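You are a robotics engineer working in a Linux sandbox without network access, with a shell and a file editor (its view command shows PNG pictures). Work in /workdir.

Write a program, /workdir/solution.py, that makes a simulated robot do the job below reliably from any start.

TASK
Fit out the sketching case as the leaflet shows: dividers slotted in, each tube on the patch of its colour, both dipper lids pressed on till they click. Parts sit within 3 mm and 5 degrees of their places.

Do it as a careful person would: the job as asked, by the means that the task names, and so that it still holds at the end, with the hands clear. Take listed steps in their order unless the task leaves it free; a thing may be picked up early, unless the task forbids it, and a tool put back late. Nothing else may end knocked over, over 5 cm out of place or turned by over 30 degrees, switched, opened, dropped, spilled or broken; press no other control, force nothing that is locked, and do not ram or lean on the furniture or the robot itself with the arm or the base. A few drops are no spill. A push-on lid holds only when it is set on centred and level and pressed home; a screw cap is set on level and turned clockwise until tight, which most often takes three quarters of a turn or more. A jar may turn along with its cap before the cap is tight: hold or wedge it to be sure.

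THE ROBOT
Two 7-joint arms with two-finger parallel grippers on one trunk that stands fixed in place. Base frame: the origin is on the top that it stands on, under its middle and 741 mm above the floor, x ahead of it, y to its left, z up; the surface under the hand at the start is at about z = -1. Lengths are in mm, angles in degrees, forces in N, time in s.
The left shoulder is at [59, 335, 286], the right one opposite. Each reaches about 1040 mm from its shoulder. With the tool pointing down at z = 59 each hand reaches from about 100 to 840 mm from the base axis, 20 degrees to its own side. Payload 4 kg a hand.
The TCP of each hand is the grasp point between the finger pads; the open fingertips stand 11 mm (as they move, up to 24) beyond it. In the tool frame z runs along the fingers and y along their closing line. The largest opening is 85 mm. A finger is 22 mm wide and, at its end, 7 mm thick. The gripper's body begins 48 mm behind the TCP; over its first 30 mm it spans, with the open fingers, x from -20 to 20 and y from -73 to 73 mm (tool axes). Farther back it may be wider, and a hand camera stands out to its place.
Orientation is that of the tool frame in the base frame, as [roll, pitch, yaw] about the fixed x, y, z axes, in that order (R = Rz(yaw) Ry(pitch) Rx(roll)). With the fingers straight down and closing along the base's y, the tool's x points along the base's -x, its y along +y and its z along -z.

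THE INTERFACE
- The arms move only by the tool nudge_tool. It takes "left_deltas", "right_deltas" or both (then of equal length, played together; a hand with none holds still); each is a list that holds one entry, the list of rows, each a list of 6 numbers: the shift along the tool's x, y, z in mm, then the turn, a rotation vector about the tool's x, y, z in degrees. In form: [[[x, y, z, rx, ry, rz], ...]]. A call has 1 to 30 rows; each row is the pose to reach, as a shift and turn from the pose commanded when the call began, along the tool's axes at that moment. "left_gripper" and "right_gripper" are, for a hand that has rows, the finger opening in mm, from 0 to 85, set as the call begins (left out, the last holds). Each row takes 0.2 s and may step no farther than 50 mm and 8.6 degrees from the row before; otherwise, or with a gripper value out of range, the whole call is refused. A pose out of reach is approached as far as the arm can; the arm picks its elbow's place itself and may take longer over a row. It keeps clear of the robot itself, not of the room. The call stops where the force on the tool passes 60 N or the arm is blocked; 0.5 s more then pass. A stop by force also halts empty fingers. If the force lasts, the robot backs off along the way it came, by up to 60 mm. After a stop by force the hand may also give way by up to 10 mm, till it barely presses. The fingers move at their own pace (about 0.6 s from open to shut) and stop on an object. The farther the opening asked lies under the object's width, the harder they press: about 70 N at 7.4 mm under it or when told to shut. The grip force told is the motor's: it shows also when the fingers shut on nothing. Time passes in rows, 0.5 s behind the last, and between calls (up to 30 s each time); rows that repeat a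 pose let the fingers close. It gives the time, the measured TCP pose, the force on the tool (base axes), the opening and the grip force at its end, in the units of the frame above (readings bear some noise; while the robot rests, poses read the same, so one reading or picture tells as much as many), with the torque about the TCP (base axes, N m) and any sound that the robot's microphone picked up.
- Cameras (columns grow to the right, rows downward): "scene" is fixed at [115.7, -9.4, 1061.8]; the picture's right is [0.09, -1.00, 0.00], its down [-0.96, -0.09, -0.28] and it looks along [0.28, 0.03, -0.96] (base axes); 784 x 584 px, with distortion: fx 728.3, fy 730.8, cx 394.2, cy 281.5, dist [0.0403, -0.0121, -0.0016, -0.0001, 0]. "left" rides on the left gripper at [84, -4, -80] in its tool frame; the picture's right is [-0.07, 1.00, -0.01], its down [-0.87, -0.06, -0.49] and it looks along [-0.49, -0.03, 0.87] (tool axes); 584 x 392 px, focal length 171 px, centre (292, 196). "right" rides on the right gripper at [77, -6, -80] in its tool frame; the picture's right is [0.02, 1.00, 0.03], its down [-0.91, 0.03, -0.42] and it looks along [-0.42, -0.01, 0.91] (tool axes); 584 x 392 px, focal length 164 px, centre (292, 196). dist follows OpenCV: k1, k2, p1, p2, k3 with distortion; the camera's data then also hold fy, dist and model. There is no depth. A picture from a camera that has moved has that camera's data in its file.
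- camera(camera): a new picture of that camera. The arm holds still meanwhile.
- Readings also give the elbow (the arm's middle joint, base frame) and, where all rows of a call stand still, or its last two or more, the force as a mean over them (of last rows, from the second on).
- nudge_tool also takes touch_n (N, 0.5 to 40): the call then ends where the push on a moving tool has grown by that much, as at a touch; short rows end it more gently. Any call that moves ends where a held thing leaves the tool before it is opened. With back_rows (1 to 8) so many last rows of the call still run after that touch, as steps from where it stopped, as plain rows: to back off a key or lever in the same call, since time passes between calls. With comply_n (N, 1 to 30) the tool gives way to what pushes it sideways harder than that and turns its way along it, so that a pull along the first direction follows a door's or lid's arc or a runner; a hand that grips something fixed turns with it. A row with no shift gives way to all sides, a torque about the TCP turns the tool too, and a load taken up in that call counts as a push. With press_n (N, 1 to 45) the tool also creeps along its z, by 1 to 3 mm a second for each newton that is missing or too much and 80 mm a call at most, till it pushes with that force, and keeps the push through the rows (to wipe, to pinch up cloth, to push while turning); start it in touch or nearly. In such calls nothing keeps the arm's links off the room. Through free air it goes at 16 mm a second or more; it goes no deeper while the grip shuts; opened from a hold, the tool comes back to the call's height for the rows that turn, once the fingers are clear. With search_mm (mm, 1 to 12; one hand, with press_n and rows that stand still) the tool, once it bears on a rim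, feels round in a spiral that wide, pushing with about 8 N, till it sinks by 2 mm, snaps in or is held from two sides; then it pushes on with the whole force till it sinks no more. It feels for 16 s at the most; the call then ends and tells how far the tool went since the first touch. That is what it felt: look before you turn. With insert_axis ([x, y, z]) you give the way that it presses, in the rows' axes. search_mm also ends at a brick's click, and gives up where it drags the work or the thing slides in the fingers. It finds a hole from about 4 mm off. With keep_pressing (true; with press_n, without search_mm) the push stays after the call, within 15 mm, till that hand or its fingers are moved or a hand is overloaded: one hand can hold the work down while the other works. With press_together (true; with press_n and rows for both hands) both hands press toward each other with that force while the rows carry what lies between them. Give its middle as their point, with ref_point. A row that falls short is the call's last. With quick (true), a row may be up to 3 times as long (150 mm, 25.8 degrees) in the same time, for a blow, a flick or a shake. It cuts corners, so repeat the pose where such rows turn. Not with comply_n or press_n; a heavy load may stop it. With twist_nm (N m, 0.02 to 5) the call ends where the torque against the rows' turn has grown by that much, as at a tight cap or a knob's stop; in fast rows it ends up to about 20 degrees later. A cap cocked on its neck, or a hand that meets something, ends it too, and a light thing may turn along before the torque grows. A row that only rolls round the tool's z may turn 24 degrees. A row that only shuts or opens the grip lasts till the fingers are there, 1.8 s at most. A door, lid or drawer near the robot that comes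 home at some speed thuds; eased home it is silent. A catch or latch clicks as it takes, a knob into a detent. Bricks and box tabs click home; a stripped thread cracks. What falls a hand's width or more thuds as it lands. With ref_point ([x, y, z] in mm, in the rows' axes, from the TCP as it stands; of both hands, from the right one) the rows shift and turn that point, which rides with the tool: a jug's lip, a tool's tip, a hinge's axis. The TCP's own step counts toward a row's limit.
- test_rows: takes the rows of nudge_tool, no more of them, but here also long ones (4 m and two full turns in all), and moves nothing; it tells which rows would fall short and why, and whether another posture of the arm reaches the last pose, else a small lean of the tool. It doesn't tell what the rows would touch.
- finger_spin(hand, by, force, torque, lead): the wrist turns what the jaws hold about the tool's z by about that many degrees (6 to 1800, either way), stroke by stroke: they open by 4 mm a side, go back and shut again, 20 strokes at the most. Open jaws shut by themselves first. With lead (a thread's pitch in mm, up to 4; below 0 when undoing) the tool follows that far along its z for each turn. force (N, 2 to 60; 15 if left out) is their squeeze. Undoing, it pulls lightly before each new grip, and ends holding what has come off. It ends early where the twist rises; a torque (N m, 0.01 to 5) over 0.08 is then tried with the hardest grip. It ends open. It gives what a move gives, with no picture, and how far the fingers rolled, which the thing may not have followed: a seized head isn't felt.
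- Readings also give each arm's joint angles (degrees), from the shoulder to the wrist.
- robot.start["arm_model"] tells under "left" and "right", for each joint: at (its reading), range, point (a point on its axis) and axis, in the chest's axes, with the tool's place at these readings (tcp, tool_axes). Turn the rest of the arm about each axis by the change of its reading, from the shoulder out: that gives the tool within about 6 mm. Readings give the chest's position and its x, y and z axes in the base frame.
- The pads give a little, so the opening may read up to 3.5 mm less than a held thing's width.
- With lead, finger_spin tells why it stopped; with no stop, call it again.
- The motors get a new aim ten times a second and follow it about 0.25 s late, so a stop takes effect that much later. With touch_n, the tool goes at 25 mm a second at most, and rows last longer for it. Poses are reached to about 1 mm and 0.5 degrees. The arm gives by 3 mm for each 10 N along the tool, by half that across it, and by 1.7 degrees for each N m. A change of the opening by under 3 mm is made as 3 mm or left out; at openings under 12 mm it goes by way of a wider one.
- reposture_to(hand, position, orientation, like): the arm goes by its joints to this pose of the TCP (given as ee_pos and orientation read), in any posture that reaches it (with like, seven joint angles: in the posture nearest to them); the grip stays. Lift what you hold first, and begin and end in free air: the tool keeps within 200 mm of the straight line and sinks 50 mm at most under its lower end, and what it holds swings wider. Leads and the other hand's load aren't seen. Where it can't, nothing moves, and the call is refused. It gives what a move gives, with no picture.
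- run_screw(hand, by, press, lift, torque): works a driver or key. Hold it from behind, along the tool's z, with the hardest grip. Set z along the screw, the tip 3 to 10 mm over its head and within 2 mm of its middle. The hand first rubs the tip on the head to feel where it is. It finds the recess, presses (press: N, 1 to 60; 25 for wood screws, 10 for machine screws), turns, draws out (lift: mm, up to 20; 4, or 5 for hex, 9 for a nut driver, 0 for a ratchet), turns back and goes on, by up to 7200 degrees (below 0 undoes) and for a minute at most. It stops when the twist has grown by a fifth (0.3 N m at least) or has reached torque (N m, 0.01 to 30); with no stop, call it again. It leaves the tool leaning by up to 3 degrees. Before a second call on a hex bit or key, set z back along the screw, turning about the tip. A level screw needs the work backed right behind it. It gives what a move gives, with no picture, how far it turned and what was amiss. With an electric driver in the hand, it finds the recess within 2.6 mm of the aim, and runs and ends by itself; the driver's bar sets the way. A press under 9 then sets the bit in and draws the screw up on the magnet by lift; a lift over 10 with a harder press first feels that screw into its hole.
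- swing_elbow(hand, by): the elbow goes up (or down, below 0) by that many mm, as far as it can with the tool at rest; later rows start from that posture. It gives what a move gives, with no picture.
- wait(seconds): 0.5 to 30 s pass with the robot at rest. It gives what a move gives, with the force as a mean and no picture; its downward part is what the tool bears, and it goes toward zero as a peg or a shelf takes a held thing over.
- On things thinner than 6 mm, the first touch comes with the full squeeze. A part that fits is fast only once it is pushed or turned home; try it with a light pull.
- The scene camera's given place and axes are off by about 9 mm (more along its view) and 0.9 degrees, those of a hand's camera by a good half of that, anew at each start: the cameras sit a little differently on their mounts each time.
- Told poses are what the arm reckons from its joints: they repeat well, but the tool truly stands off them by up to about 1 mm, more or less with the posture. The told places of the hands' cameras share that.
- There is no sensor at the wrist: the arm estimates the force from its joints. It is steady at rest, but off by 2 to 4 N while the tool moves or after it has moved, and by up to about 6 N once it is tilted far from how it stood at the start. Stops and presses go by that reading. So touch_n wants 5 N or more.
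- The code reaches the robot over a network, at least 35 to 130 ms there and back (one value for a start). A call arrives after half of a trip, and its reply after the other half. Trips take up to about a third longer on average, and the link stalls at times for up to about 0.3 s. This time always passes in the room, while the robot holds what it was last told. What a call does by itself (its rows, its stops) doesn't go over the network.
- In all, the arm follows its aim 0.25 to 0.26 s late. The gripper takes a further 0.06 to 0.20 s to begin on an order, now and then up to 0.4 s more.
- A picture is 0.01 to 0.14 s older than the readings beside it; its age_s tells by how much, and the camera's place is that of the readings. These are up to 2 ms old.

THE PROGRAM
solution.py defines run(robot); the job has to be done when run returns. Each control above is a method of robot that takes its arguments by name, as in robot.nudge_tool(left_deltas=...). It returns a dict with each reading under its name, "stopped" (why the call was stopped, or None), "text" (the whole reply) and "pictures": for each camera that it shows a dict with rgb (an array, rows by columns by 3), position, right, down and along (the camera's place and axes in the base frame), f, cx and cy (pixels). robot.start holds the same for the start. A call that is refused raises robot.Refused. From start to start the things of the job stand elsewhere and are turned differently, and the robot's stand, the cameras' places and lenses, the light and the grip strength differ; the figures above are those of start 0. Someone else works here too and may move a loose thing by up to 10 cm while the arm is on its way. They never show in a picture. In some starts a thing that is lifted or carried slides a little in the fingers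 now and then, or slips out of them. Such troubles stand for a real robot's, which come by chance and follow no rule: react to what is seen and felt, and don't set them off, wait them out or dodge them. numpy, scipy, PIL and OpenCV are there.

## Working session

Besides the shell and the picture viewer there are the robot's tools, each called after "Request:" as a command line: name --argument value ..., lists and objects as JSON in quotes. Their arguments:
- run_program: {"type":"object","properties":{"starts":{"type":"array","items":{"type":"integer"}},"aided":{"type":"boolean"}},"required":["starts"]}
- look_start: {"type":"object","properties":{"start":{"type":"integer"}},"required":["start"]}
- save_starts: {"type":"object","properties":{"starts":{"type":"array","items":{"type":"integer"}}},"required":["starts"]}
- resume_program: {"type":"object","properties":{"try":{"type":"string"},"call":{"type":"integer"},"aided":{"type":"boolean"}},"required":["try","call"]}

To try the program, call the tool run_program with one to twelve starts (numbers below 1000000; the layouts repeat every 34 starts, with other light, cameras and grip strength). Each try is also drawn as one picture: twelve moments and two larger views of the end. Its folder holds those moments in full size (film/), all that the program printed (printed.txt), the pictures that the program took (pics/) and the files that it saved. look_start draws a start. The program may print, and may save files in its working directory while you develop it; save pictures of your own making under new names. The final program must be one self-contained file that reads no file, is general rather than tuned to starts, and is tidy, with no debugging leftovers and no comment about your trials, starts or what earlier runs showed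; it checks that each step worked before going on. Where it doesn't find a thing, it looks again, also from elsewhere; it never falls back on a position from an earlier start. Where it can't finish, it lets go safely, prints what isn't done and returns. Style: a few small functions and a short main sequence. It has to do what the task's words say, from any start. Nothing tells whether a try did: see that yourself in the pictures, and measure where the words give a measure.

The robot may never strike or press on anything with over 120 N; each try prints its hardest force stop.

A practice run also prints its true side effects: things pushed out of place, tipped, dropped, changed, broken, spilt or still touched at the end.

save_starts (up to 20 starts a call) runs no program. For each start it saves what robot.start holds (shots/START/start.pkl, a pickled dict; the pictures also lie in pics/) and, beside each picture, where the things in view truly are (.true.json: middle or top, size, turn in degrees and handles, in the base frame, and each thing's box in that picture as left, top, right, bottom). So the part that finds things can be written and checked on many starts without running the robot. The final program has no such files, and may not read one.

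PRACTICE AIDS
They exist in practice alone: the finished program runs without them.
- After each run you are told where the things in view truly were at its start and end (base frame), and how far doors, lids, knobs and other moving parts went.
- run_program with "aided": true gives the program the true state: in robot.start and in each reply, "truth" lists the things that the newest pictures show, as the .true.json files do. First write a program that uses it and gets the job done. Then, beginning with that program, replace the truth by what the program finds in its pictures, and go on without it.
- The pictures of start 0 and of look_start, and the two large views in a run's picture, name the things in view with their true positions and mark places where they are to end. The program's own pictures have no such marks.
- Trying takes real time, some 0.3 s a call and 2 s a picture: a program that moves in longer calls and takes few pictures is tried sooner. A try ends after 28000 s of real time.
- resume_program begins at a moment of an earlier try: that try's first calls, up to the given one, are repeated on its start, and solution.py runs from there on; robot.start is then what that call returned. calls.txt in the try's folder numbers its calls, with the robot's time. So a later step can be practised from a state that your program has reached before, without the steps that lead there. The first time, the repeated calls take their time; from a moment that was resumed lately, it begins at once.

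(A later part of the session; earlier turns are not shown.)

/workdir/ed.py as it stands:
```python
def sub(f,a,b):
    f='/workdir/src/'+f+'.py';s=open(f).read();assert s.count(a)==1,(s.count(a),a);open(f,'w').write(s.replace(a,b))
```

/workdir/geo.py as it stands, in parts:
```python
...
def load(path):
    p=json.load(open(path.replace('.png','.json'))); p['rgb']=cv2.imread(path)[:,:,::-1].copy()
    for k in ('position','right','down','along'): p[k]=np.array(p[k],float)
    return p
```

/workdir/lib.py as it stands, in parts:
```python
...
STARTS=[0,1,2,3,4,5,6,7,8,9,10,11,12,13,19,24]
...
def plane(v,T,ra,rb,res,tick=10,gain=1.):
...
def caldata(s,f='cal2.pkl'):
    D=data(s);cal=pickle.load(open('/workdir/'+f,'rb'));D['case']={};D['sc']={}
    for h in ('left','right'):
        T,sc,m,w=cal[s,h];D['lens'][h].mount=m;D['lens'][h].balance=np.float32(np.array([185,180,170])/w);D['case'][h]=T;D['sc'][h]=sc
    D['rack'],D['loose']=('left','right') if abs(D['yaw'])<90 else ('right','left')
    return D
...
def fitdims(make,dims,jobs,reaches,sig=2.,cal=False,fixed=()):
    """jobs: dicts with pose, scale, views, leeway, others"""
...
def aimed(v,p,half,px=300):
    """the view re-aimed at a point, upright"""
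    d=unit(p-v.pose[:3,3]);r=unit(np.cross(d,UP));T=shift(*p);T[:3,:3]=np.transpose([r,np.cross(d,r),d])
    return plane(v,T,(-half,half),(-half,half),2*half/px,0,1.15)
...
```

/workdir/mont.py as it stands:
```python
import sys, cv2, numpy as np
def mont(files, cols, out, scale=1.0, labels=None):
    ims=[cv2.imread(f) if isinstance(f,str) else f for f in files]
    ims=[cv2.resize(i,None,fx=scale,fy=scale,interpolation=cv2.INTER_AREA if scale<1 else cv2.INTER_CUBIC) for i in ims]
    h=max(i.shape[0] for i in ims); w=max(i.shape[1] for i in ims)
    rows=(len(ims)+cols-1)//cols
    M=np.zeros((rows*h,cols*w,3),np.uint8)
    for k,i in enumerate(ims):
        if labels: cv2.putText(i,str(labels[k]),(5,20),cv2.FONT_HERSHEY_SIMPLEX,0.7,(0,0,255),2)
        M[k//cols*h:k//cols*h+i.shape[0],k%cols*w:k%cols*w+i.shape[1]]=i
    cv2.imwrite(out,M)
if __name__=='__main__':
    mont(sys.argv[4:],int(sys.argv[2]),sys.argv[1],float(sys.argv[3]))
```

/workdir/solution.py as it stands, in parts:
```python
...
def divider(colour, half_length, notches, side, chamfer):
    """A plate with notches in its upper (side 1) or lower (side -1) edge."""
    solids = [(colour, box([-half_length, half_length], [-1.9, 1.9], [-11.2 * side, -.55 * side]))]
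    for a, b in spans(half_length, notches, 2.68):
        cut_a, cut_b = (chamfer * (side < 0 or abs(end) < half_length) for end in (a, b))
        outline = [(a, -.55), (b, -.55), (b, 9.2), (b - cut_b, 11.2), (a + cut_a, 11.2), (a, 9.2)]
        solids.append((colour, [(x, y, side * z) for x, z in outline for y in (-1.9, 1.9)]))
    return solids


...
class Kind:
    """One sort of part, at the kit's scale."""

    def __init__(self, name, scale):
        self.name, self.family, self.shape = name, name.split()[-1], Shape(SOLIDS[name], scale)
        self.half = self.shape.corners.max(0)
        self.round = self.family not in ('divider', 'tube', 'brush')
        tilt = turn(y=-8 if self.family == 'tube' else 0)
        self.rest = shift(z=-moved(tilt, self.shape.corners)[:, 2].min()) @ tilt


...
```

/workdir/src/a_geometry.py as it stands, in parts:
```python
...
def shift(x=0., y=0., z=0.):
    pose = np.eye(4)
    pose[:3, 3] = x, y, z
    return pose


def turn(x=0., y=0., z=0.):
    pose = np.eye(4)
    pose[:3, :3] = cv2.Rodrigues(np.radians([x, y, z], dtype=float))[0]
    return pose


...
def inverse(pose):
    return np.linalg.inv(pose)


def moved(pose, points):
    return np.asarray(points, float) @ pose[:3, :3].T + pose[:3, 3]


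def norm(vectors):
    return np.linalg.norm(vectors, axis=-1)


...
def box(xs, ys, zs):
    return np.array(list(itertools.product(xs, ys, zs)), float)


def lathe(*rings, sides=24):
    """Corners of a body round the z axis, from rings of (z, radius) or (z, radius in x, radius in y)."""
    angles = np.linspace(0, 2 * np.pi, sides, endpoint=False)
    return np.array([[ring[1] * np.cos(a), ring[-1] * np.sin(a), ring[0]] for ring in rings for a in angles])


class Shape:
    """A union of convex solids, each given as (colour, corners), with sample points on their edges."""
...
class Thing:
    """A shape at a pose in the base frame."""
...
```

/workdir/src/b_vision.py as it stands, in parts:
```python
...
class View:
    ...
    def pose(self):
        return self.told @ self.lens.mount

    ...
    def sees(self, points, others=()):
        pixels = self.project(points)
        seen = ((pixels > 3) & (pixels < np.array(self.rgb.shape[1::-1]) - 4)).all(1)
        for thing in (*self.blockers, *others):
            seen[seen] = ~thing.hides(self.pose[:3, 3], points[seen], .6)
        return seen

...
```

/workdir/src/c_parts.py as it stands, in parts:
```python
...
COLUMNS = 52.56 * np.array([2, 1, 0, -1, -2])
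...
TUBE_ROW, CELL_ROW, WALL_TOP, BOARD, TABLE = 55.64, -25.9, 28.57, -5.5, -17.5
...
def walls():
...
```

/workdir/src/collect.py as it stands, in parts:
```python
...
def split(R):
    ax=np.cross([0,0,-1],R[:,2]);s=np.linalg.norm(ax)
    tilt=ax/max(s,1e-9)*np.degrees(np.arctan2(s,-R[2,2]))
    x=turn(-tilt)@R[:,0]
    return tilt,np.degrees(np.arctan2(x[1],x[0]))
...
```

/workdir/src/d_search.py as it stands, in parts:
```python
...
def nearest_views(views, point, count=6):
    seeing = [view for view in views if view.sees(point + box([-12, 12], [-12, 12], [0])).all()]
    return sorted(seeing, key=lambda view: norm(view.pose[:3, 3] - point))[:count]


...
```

View /workdir/v/l.jpg

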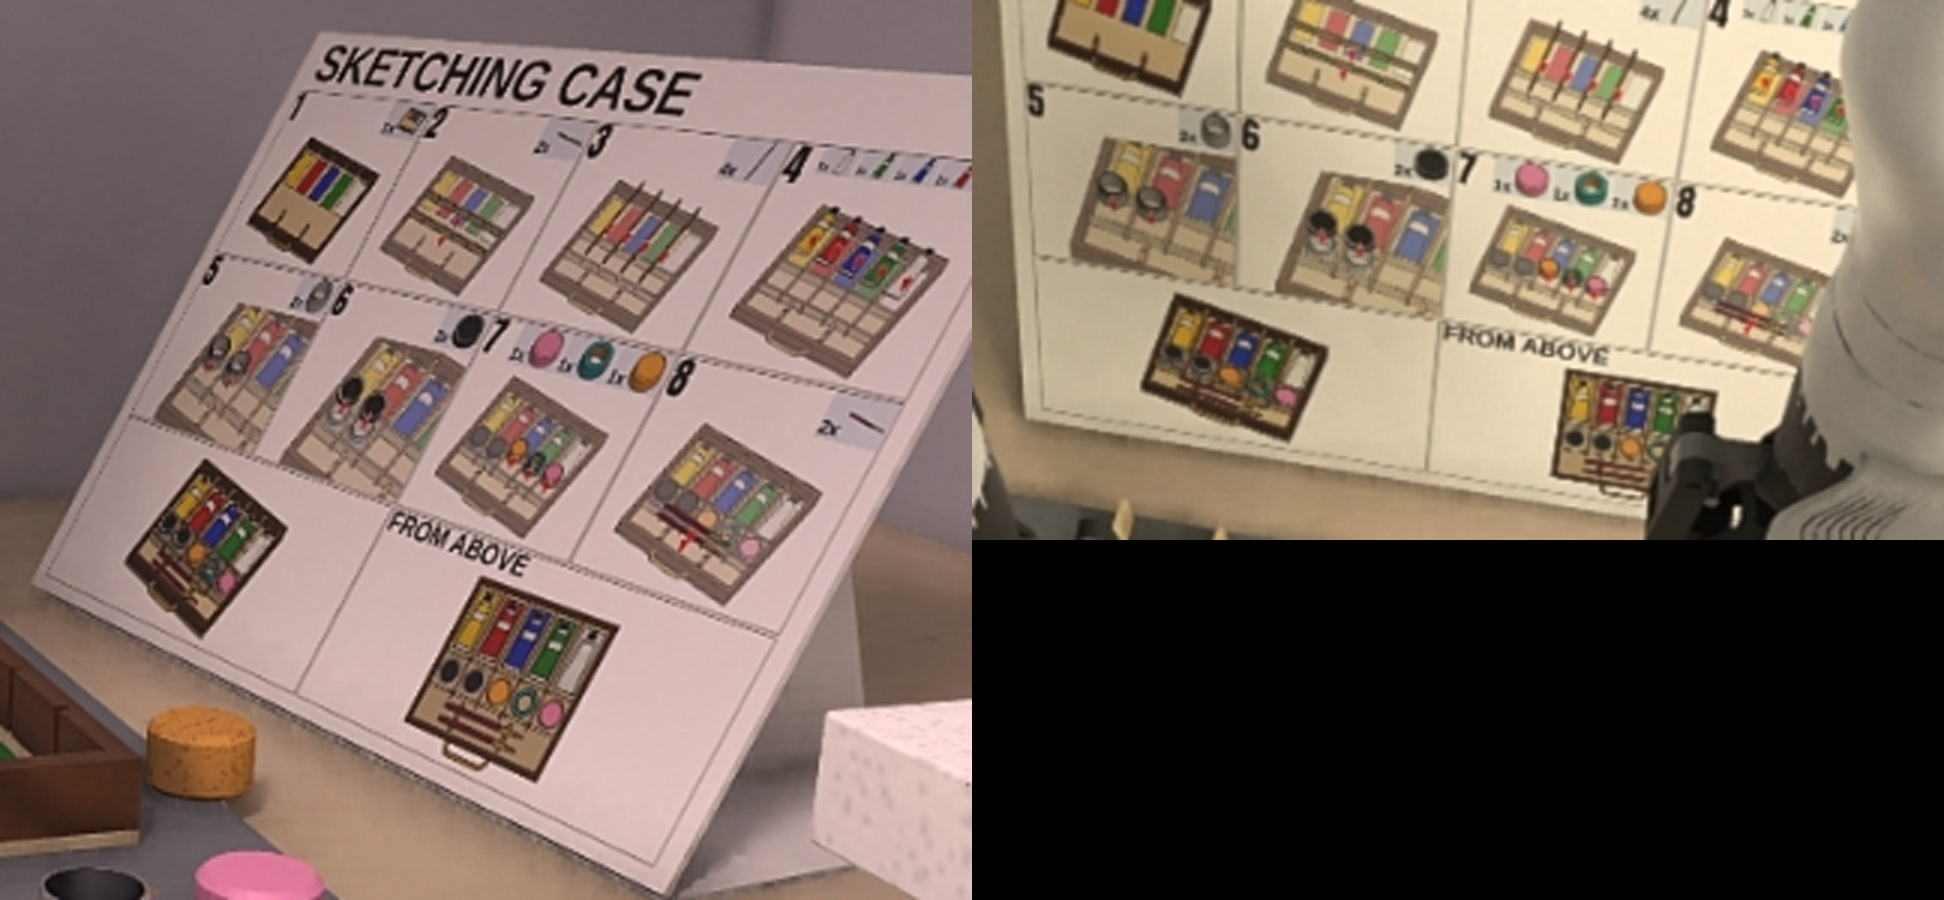

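View /workdir/v/a.jpg

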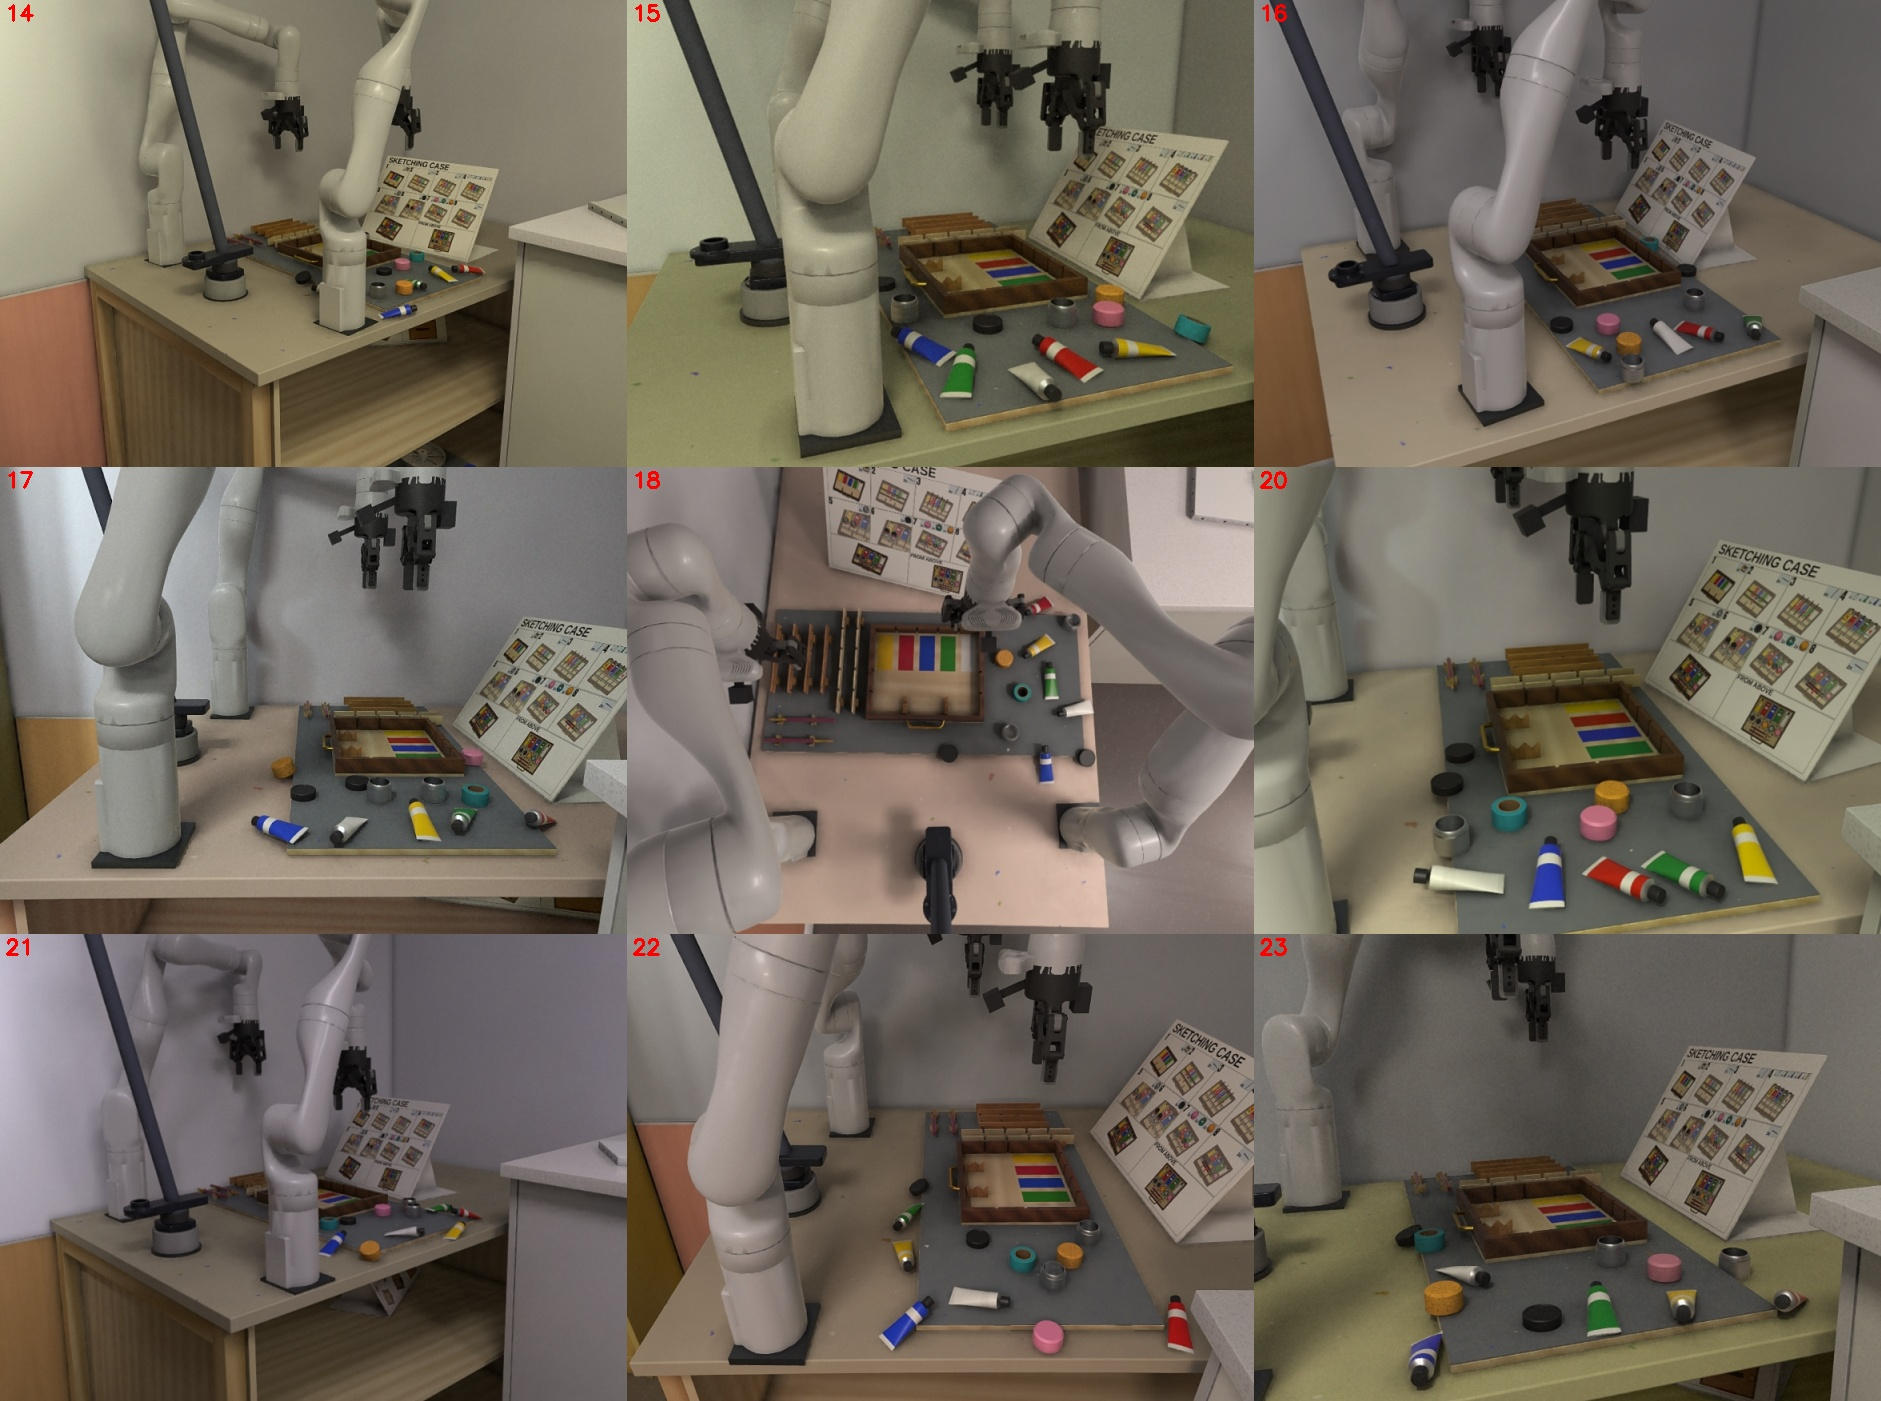

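View /workdir/v/b.jpg

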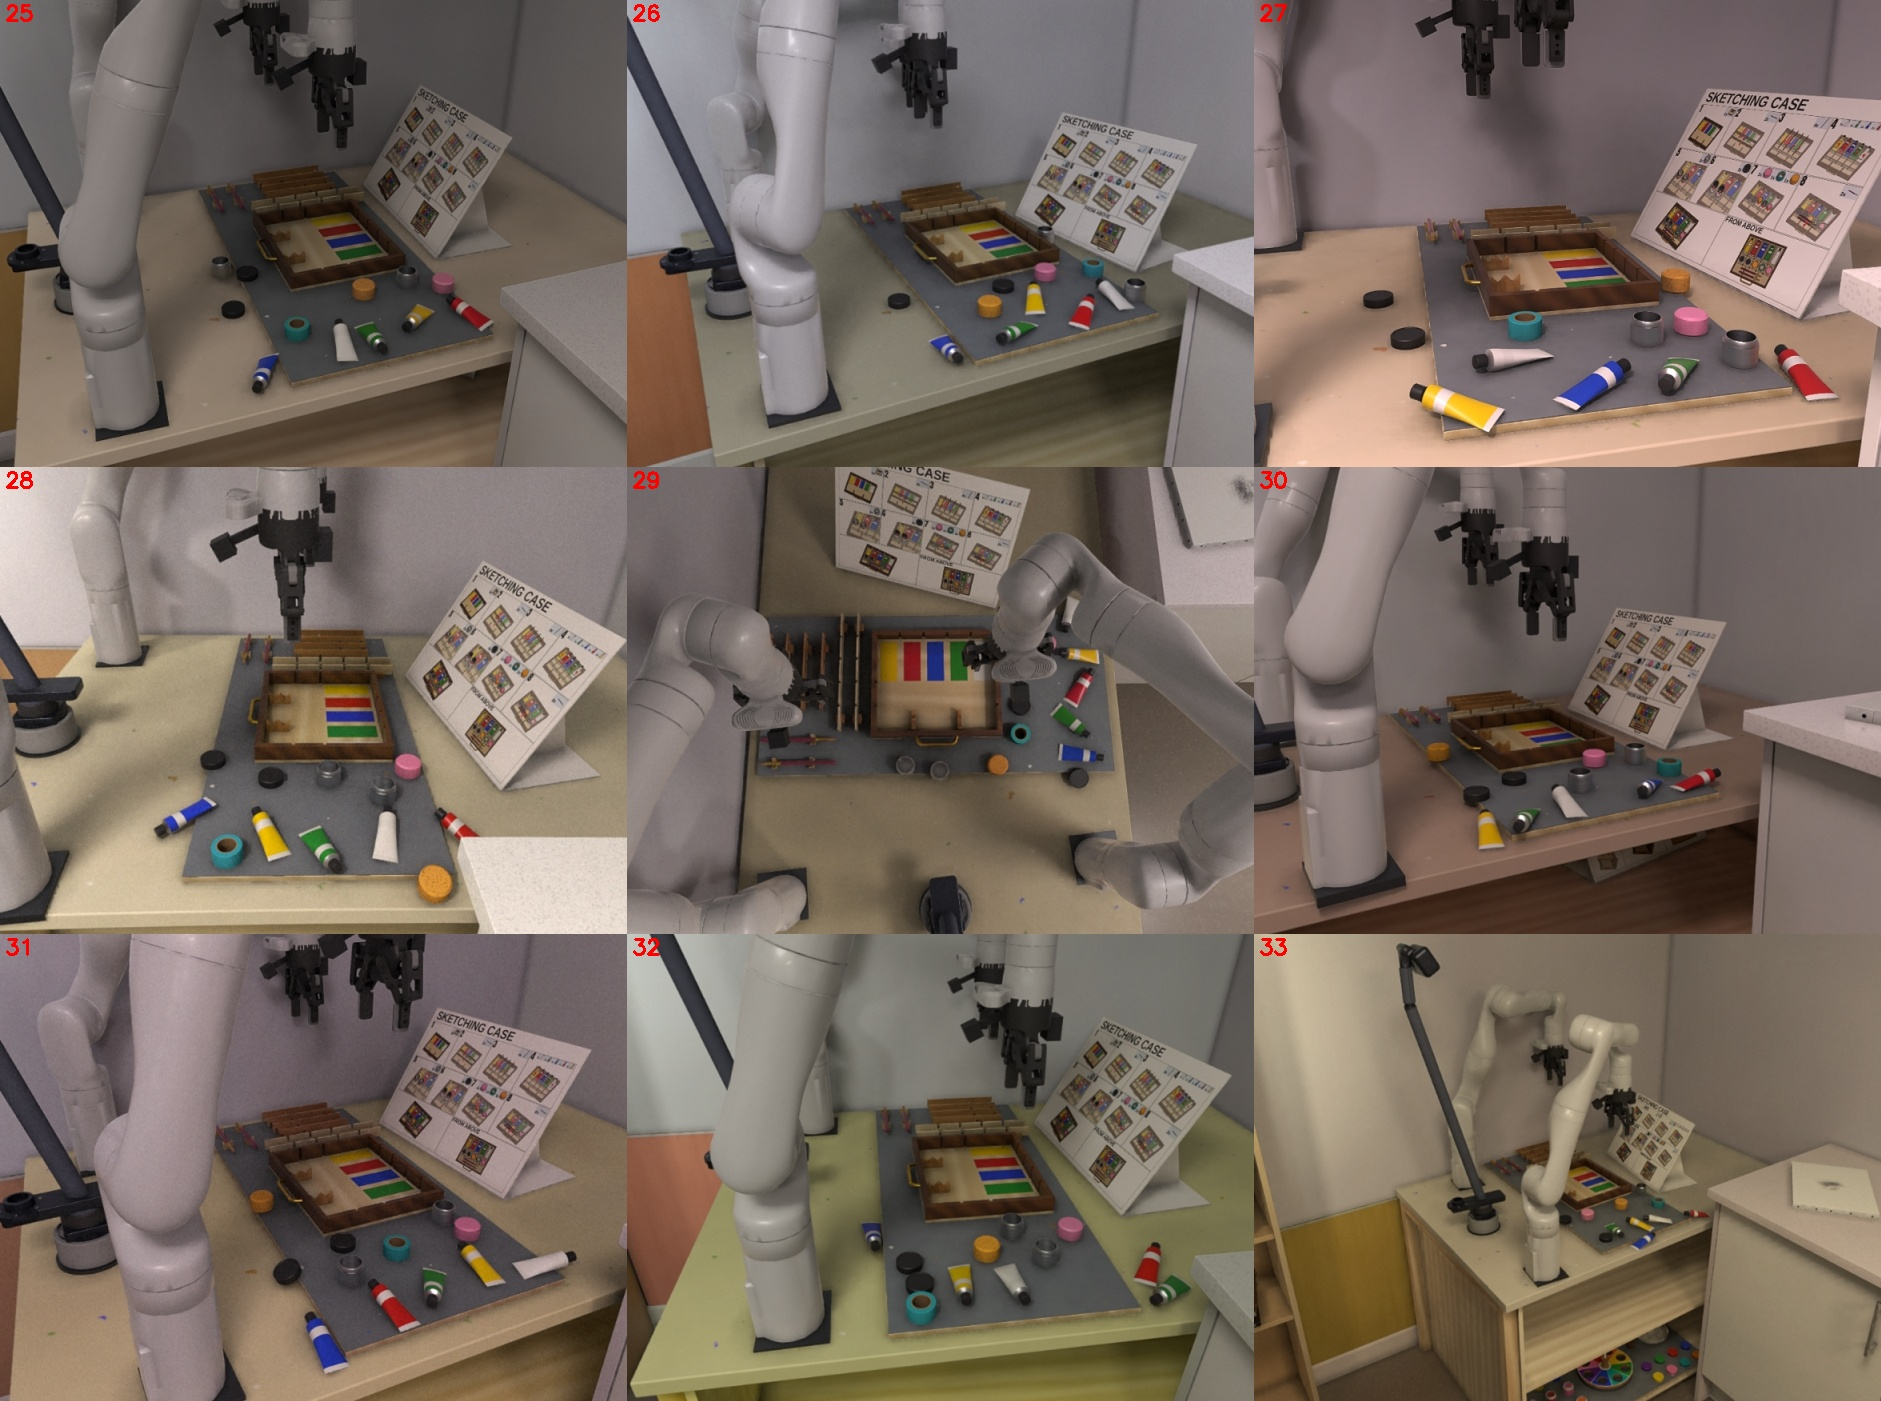

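```bash
cd /workdir && cat t13.py | head -40; cat > t14.py <<'E'
from lib import *
ims=[]
for s in (0,3):
    D=caldata(s);h=D['loose'];C=D['case'][h];sc=D['sc'][h]
    for y in (-50,50):
        p=moved(C,np.array([-83,y,15])*sc)
        vs=[v for v in D['V'] if v.sees(p+box([-25,25],[-25,25],[0])).all()]
        def q(v):
            d=moved(inverse(C),v.pose[:3,3])-np.array([-83,y,15]);return abs(d[1])/norm(d)**2
        for v in sorted(vs,key=q)[-2:]:
            Cc=D['case'][v.hand];side=np.sign(moved(inverse(Cc),v.pose[:3,3])[1]-y)
            T=Cc@np.diag([sc,sc,sc,1])@shift(0,y+3.5*side,0)@turn(x=-90)
            ims.append(plane(v,T,(-120,-45),(-40,10),.17,10,1.3))
mont(ims,4,'v/a.jpg')
E
python3 t14.py
```

```text
from lib import *
lie=lying
M={'lid':(lambda r,h,c,zb:[('black',lathe((zb,r),(h-1,r),(h,r-c)))],dict(r=20.5,h=6,c=1,zb=-6)),
'soap':(lambda r,h,c,hc,zb:[('pink',lathe((zb,r),(hc,r),(h,r-c)))],dict(r=20.5,h=12,c=2,hc=10,zb=-12)),
'sponge':(lambda r,h,c,hc,zb:[('orange',lathe((zb,r),(hc,r),(h,r-c)))],dict(r=21,h=13,c=2,hc=11,zb=-13)),
'tape':(lambda r,h,ri,zb:[('teal',lathe((zb,r),(h,r))),('walnut',lathe((h+.05,ri),(h+.09,ri)))],dict(r=21,h=12,ri=12.5,zb=-12)),
'blue tube':(lambda a,w,t,b,x1,w1,t1,x2,w2,t2,c,r,rt,d,r2,e,col='blue':[('white',box([a,b-.1],[-w,w],[-t,t])),(col,lie((b,w,t),(x1-.1,w1,t1))),('white',lie((x1,w1,t1),(x2-.1,w2,t2))),(col,lie((x2,w2,t2),(c,r,rt))),(None,lie((c+.1,r-.5),(d,r2-.2))),('black',lie((d,r2),(e,r2)))],dict(a=-46,w=17,t=1,b=-39.4,x1=3,w1=14,t1=9,x2=16,w2=13,t2=11,c=28,r=12,rt=12,d=33,r2=7.2,e=46))}
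J={k:[] for k in M};FD=pickle.load(open('found.pkl','rb'))
for s in STARTS:
    D=caldata(s);sc=np.mean(list(D['sc'].values()));h=D['loose'];C=D['case'][h];case=Thing(Shape(walls(),sc),C)
    for k in M:
        P=FD[s][k][0];J[k].append(dict(pose=P,scale=sc,views=nearest_views([v for v in D['V'] if v.hand==h],P[:3,3],8),leeway=[2,2,2,3,3,3 if 'tube' in k else .01],others=[case],C=C))
ims=[]
for k in M:
    d=fitdims(*M[k],J[k],(2,2,1.5,1.5,1.5,1.5),fixed=('a','zb'))
    print(k,'z',np.array([moved(inverse(j['C']),j['pose'][:3,3])[2]/j['scale'] for j in J[k]]).round(1),'tilt',np.array([norm(swing(UP,j['pose'][:3,2])) for j in J[k]]).round(1))
    j=J[k][4];ims+=[draw(v,[j['thing']],3,50,others=j['others']) for v in j['views'][:6:2]]
mont(ims,6,'v/a.png')
```

View /workdir/v/a.jpg

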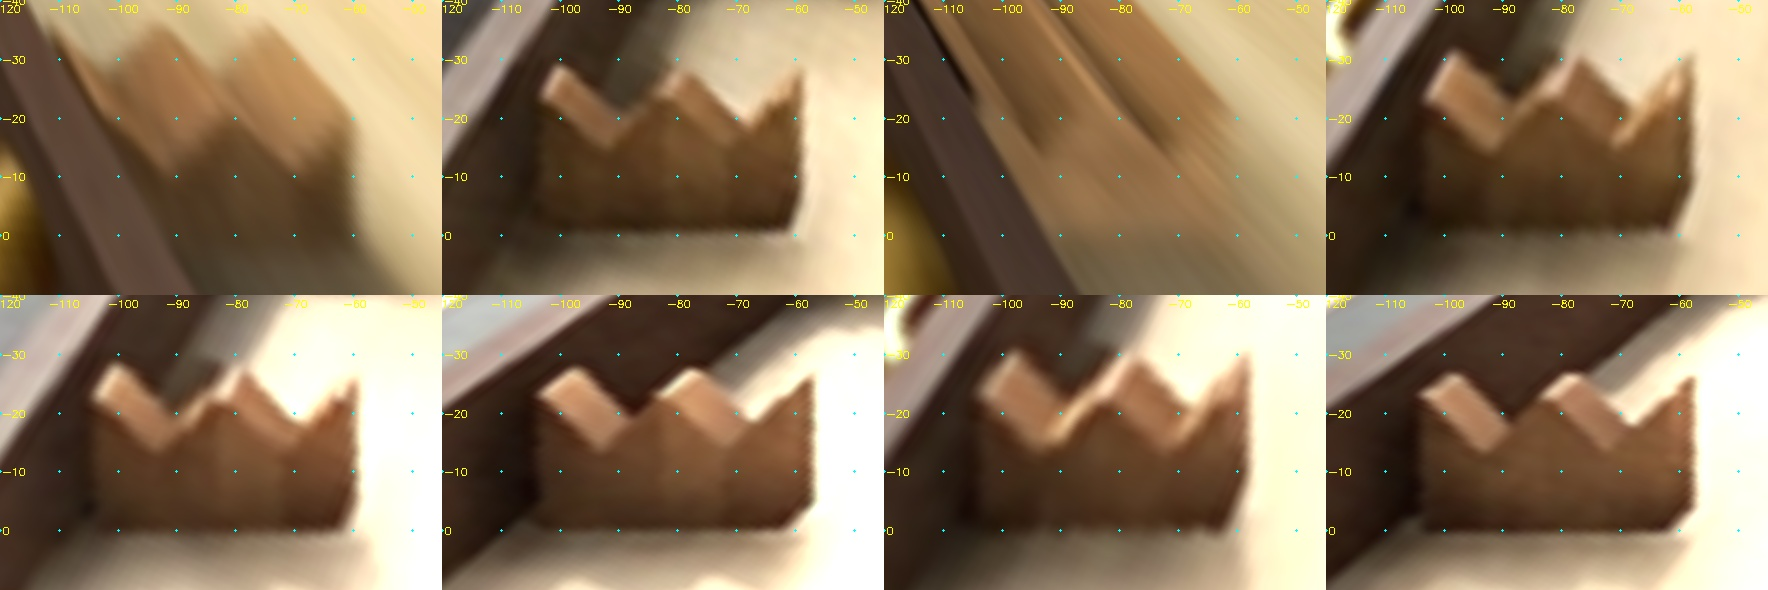

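```bash
cd /workdir && cat > t14.py <<'E'
from lib import *
def make(x1,x2,w,zv,zp,ya,yb,t):
    return [('beech',[(x+side*dx,y+dy,z) for dx,z in ((0,.2),(0,zv),(w,zp),(w,.2)) for dy in (-t,t)]) for x in (x1,x2) for side in (-1,1) for y in (ya,yb)]
J=[]
for s in STARTS[:10]:
    D=caldata(s)
    for h in ('left','right'):
        C=D['case'][h];sc=D['sc'][h];p=moved(C,np.array([-83,0,15])*sc)
        J.append(dict(pose=C,scale=sc,views=nearest_views([v for v in D['V'] if v.hand==h],p,8),leeway=[.001]*6,others=[Thing(Shape(walls(),sc),C)]))
fitdims(make,dict(x1=-92.5,x2=-71.5,w=10.4,zv=13.5,zp=23,ya=-50,yb=50,t=3.5),J,(3,2,2,1.5,1.5,1.5))
E
python3 t14.py; grep -h -i -o '"[a-z_]*":' shots/*/pics/*.true.json | sort | uniq -c; ls pics start0/pics
```

```text
x1=-93.50(0.12) x2=-71.43(0.08) w=10.13(0.02) zv=13.59(0.12) zp=23.12(0.10) ya=-49.86(0.03) yb=49.92(0.03) t=3.92(0.02)
   2421 "box":
   2592 "centre":
    162 "corners":
   2430 "foot_top_z":
   2592 "name":
   2430 "size":
    162 "things":
   2430 "tilt":
    162 "time_s":
    162 "top_z":
   2430 "yaw":
pics:

start0/pics:
000_left.json
000_left.png
000_right.json
000_right.png
000_scene.json
000_scene.png
```

```bash
cd /workdir && python3 -c "
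import json
d=json.load(open('shots/0/pics/000_scene.true.json'))
for t in d['things']:
    if 'corners' in t or 'case' in t['name'] or 'board' in t['name'] or 'rack' in t['name']: print(t)
print(set(t['name'] for t in d['things']))
"; for r in runs/00*; do echo $r $(ls $r/pics | grep -c png); done; grep -l -i leaf t*.py; head -30 t1.py
```

```text
{'name': 'round sponge', 'centre': [478.0, -249.0, 24.0], 'corners': [[494.0, -232.0, 35.0], [456.0, -247.0, 35.0], [462.0, -265.0, 35.0], [501.0, -250.0, 35.0]], 'top_z': 37.0, 'box': [561, 243, 592, 274]}
{'water dipper', 'red gouache tube', 'green gouache tube', 'yellow gouache tube', 'blue gouache tube', 'white gouache tube', 'travel brush', 'long divider', 'short divider', 'round sponge'}
runs/003_start1 3
runs/004_start0 27
runs/006_start0 36
runs/006_start34 36
runs/007_start0 3
runs/008_start0 20
runs/008_start24 35
runs/008_start8 36
runs/009_start0 33
runs/009_start6 35
from lib import *
PAT=[(c,box([-46.3,46.3],[52.56*(2-k)-18.95,52.56*(2-k)+18.95],[-.04,0])) for k,c in enumerate(['yellow','red','blue','green'])]
out={}
for s in STARTS:
    D=data(s)
    for h in ('left','right'):
        vs=[v for v in D['V'] if v.hand==h and v.tag=='cal']
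        T=shift(*D['C'])@turn(z=D['yaw'])@shift(55,0,4)
        t=time.time()
        case,sc=calibrate(PAT,1,T,vs,(20,14,10,6),[30,30,15,.01,.01,5,4,4,6,.5,.5,.5,.002])
        case,sc=calibrate(PAT,sc,case.pose,vs,(4,3,2,1.5,1.5),[30,30,15,.3,.3,5,8,8,12,1,1,1,.1])
        f=fit(case.shape,case.pose,vs,[1]*6,(1.5,))
        w=np.median([np.median(v.colours(v.project(moved(case.pose,sc*box(np.linspace(-40,30,8),[-95,-100,-105],[0])))[None])[0],0) for v in vs],0)
        print(s,h[0],len(vs),case.position,rotvec(case.pose@turn(z=-D['yaw'])),'%.4f'%sc,difference(np.eye(4),vs[0].lens.mount),'%.2f'%f.support,w.round())
        out[s,h]=(case.pose,sc,vs[0].lens.mount,w)
print(time.time()-t)
pickle.dump(out,open('cal1.pkl','wb'))
```

```bash
cd /workdir && python3 -c "
import glob
from mont import mont
f=sorted(glob.glob('runs/004_start0/pics/*.png'))
mont(f,7,'v/a.jpg',0.3,labels=[x[-13:-4] for x in f])"
```

```text
(no output)
```

View /workdir/v/a.jpg

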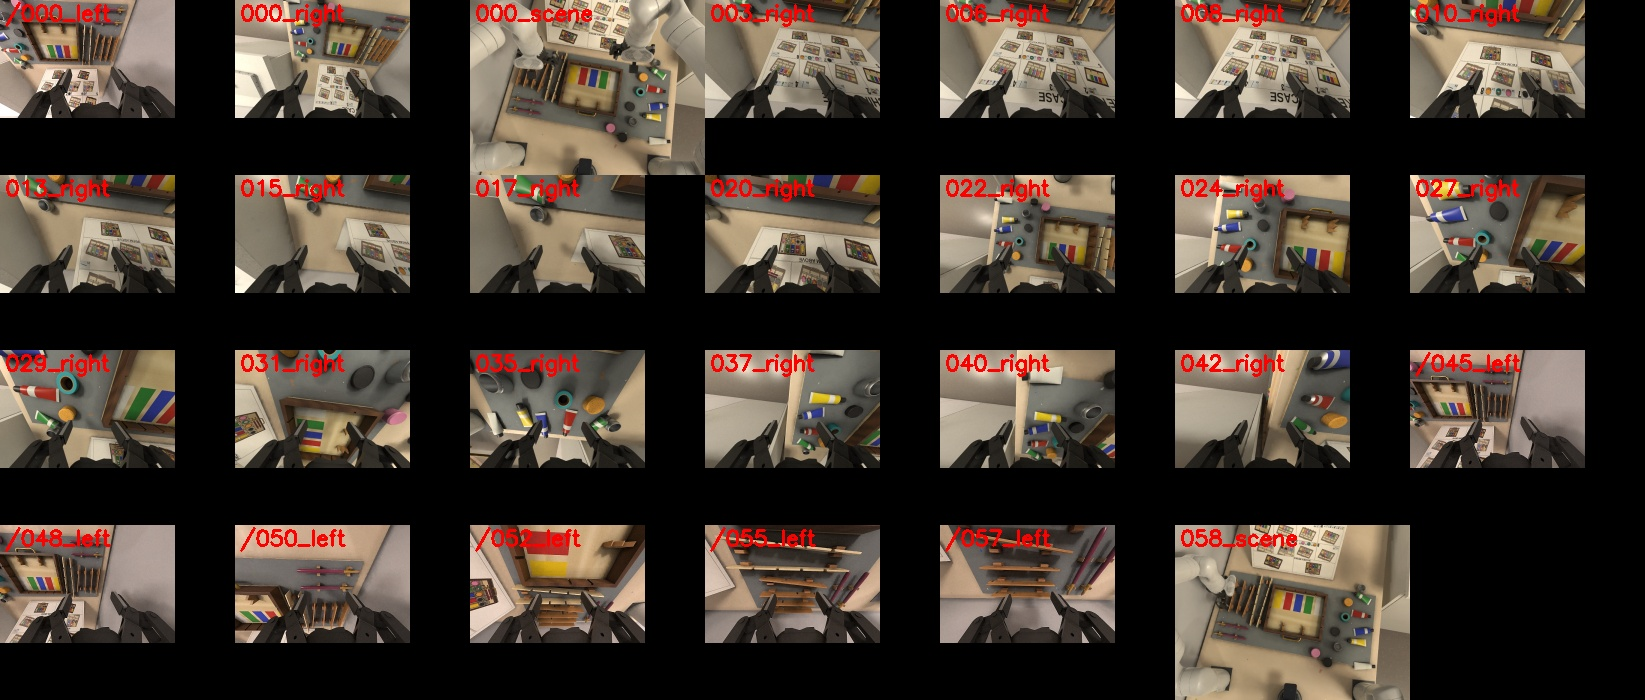

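```bash
cd /workdir && python3 -c "
import cv2,numpy as np
from mont import mont
a=cv2.imread('runs/004_start0/pics/020_right.png')[170:310,220:360]
b=cv2.imread('runs/004_start0/pics/052_left.png')[130:330,0:140]
mont([a,b],2,'v/a.jpg',4)"
```

```text
(no output)
```

View /workdir/v/a.jpg

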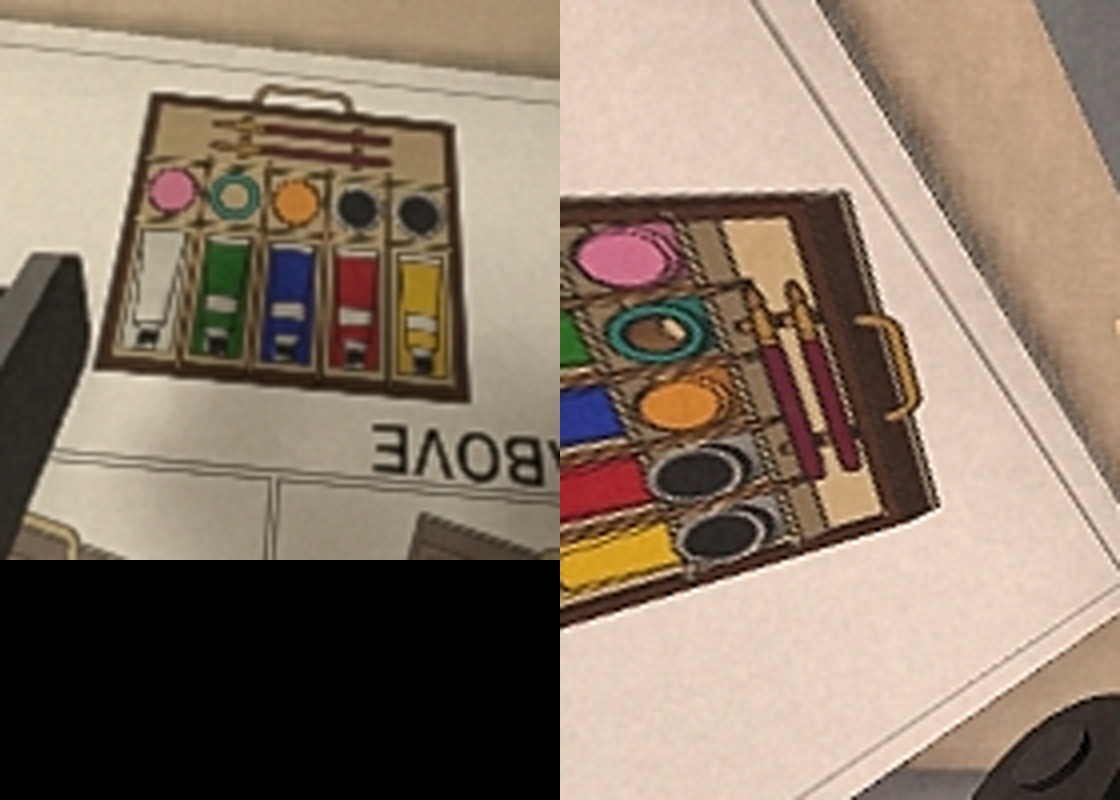

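```bash
cd /workdir && cat > t14.py <<'E'
from lib import *
a=cv2.imread('runs/004_start0/pics/020_right.png')
src=(np.float32([[151,93],[455,126],[471,404],[94,369]])+.5)/4-.5+[220,170]
k=3.5;px=lambda x,y:[(150-y)*k,(130-x)*k]
dst=np.float32([px(-119.2,-140.4),px(-119.2,140.4),px(119.2,140.4),px(119.2,-140.4)])
im=cv2.warpPerspective(a,cv2.getPerspectiveTransform(np.float32(src),dst),(1050,980),flags=cv2.INTER_CUBIC)
im=(im*1.4).clip(0,255).astype(np.uint8)
P=lambda x,y:tuple(int(round(v)) for v in px(x,y))
for y in COLUMNS:
    cv2.rectangle(im,P(TUBE_ROW-46,y-16.8),P(TUBE_ROW+45.7,y+16.8),(255,255,0),1);cv2.rectangle(im,P(TUBE_ROW+3.6,y-13),P(TUBE_ROW+16.7,y+13),(255,255,0),1);cv2.circle(im,P(CELL_ROW,y),int(21*k),(255,255,0),1)
for x in (-93.5,-71.43):
    cv2.rectangle(im,P(x-4.5,81.5),P(x+4.5,-33.6),(255,255,0),1);cv2.rectangle(im,P(x-3.5,-81.2),P(x+3.5,-33.6),(255,255,0),1)
cv2.imwrite('v/a.jpg',im)
E
python3 t14.py
```

```text
(no output)
```

View /workdir/v/a.jpg

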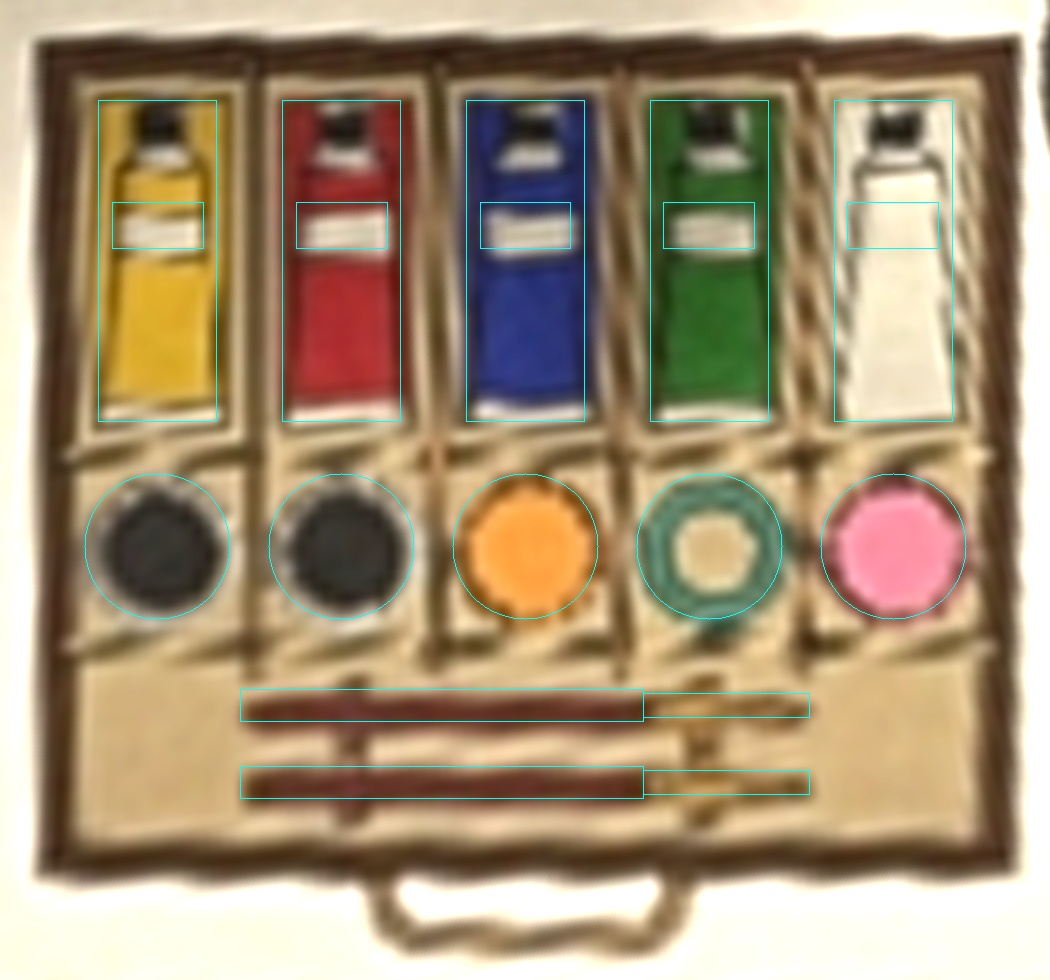

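```bash
cd /workdir && cat > src/c_parts.py <<'E'
# ---------------------------------------------------------------- the kit, at a scale of 1
# The case's frame lies in the middle of its floor, x away from the handle, y toward the yellow patch.

PAINTS = ('yellow', 'red', 'blue', 'green', 'white')
COLUMNS = 52.56 * np.array([2, 1, 0, -1, -2])
SHORT_SLOTS = 52.56 * np.array([-1.5, -.5, .5, 1.5])
LONG_SLOTS, BRUSH_RESTS = (.93, -52.73), (-71.43, -93.5)
TUBE_ROW, CELL_ROW, WALL_TOP, BOARD, TABLE = 55.64, -25.9, 28.57, -5.5, -17.5


def spans(half_length, gaps, half_gap):
    ends = sorted([-half_length, *(gap + side * half_gap for gap in gaps for side in (-1, 1)), half_length])
    return list(zip(ends[::2], ends[1::2]))


def lying(*rings):
    return lathe(*rings, sides=16)[:, [2, 0, 1]]


def divider(colour, half_length, notches, side, chamfer):
    """A plate with notches in its upper (side 1) or lower (side -1) edge."""
    solids = [(colour, box([-half_length, half_length], [-1.9, 1.9], [-11.2 * side, -.55 * side]))]
    for a, b in spans(half_length, notches, 2.68):
        cut_a, cut_b = (chamfer * (side < 0 or abs(end) < half_length) for end in (a, b))
        outline = [(a, -.55), (b, -.55), (b, 9.2), (b - cut_b, 11.2), (a + cut_a, 11.2), (a, 9.2)]
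        solids.append((colour, [(x, y, side * z) for x, z in outline for y in (-1.9, 1.9)]))
    return solids


def empty_case():
    height = [.25, WALL_TOP]
    walls = [box(xs, [-134.28, 134.28], height) for xs in ([-118.69, -108.48], [113.2, 118.69])]
    walls += [box([108.48, 113.2], ys, height) for ys in spans(134.28, SHORT_SLOTS, 2.62)]
    for side in (-1, 1):
        walls.append(box([-118.69, 118.69], [side * 134.28, side * 139.89], height))
        walls += [box(xs, [side * 129.57, side * 134.28], height) for xs in spans(108.48, LONG_SLOTS, 2.62)]
    rests = [np.r_[box([x], [y - 3.9, y + 3.9], [.2, 13.6]), box([x + side * 10.1], [y - 3.9, y + 3.9], [.2, 23.1])]
             for x in BRUSH_RESTS for y in (-49.9, 49.9) for side in (-1, 1)]
    floor, handle = box([-108, 108], [-129, 129], [BOARD, -.7]), box([-143, -119.5], [-46, 46], [7, 16])
    return (PATCHES + [('walnut', wall) for wall in walls] + [('beech', rest) for rest in rests]
            + [(None, floor), (None, handle)])


def tube(paint):
    rings = (-46, 16.8, 1), (-39.3, 16.8, 1), (3.6, 13.3, 9.25), (16.7, 12.7, 11.2), (28.7, 12.1)
    body = [(colour, lying(a, (b[0] - .1, *b[1:]))) for colour, a, b in zip(('white', paint) * 2, rings, rings[1:])]
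    return body + [(None, lying((28.7, 11.6), (33.1, 7.15))), ('black', lying((33.2, 7.35), (45.7, 7.35)))]


PATCHES = [(paint, box(TUBE_ROW + np.array([-46.33, 46.33]), [y - 18.98, y + 18.98], [-.04, 0]))
           for paint, y in zip(PAINTS, COLUMNS)]
SOLIDS = {
    'long divider': divider('birch', 133, SHORT_SLOTS, 1, .85),
    'short divider': divider('beech', 86.43, (-78.08, -24.45), -1, 1.75),
    'brush': [('maroon', lying((-81.5, 3.4), (-72, 4.55), (15, 4.5), (33.6, 4.1))),
              ('brass', lying((33.7, 4.2), (60.6, 3.25))), ('beech', lying((60.6, 3.25), (70, 3.25), (81.2, .3)))],
    **{paint + ' tube': tube(paint) for paint in PAINTS},
    'soap': [('pink', lathe((-12.25, 18.6), (-9.75, 21.08), (9.75, 21.08), (12.25, 18.6)))],
    'tape': [('teal', lathe((-11.15, 20.95), (11.15, 20.95))), ('walnut', lathe((11.2, 12.7), (11.24, 12.7)))],
    'sponge': [('orange', lathe((-13.3, 18.15), (-10.3, 21.15), (10.3, 21.15), (13.3, 18.15)))],
    'lid': [('black', lathe((-6.3, 21.04), (4.6, 21.04), (6.3, 20.1)))],
    'dipper': [('steel', lathe((-15.5, 20), (8.5, 20), (10.5, 17.7))), ('steel', lathe((10.5, 17.7), (15.7, 17.7))),
               ('steel', lathe((15.75, 16.1), (15.79, 16.1)))]}


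class Kind:
    """One sort of part, at the kit's scale."""

    def __init__(self, name, scale):
        self.name, self.family, self.shape = name, name.split()[-1], Shape(SOLIDS[name], scale)
        self.half = self.shape.corners.max(0)
        self.round = self.family not in ('divider', 'tube', 'brush')
        tilt = turn(y=-10 if self.family == 'tube' else 0)
        self.rest = shift(z=-moved(tilt, self.shape.corners)[:, 2].min()) @ tilt


E
python3 - <<'E'
from ed import sub
sub('f_bench','PATCHES + walls()','empty_case()')
E
cat > t14.py <<'E'
from lib import *
ims=[]
for s in (0,4,8,12):
    D=caldata(s);h=D['rack'];C=D['case'][h];sc=D['sc'][h]
    vs=[v for v in D['V'] if v.hand==h and v.tag=='rack']
    ims+=[aimed(vs[1],moved(C,[30,270,5]),150,450),aimed(vs[2],moved(C,[-120,290,5]),110,450)]
mont(ims,4,'v/a.jpg')
E
python3 t14.py
```

```text
(no output)
```

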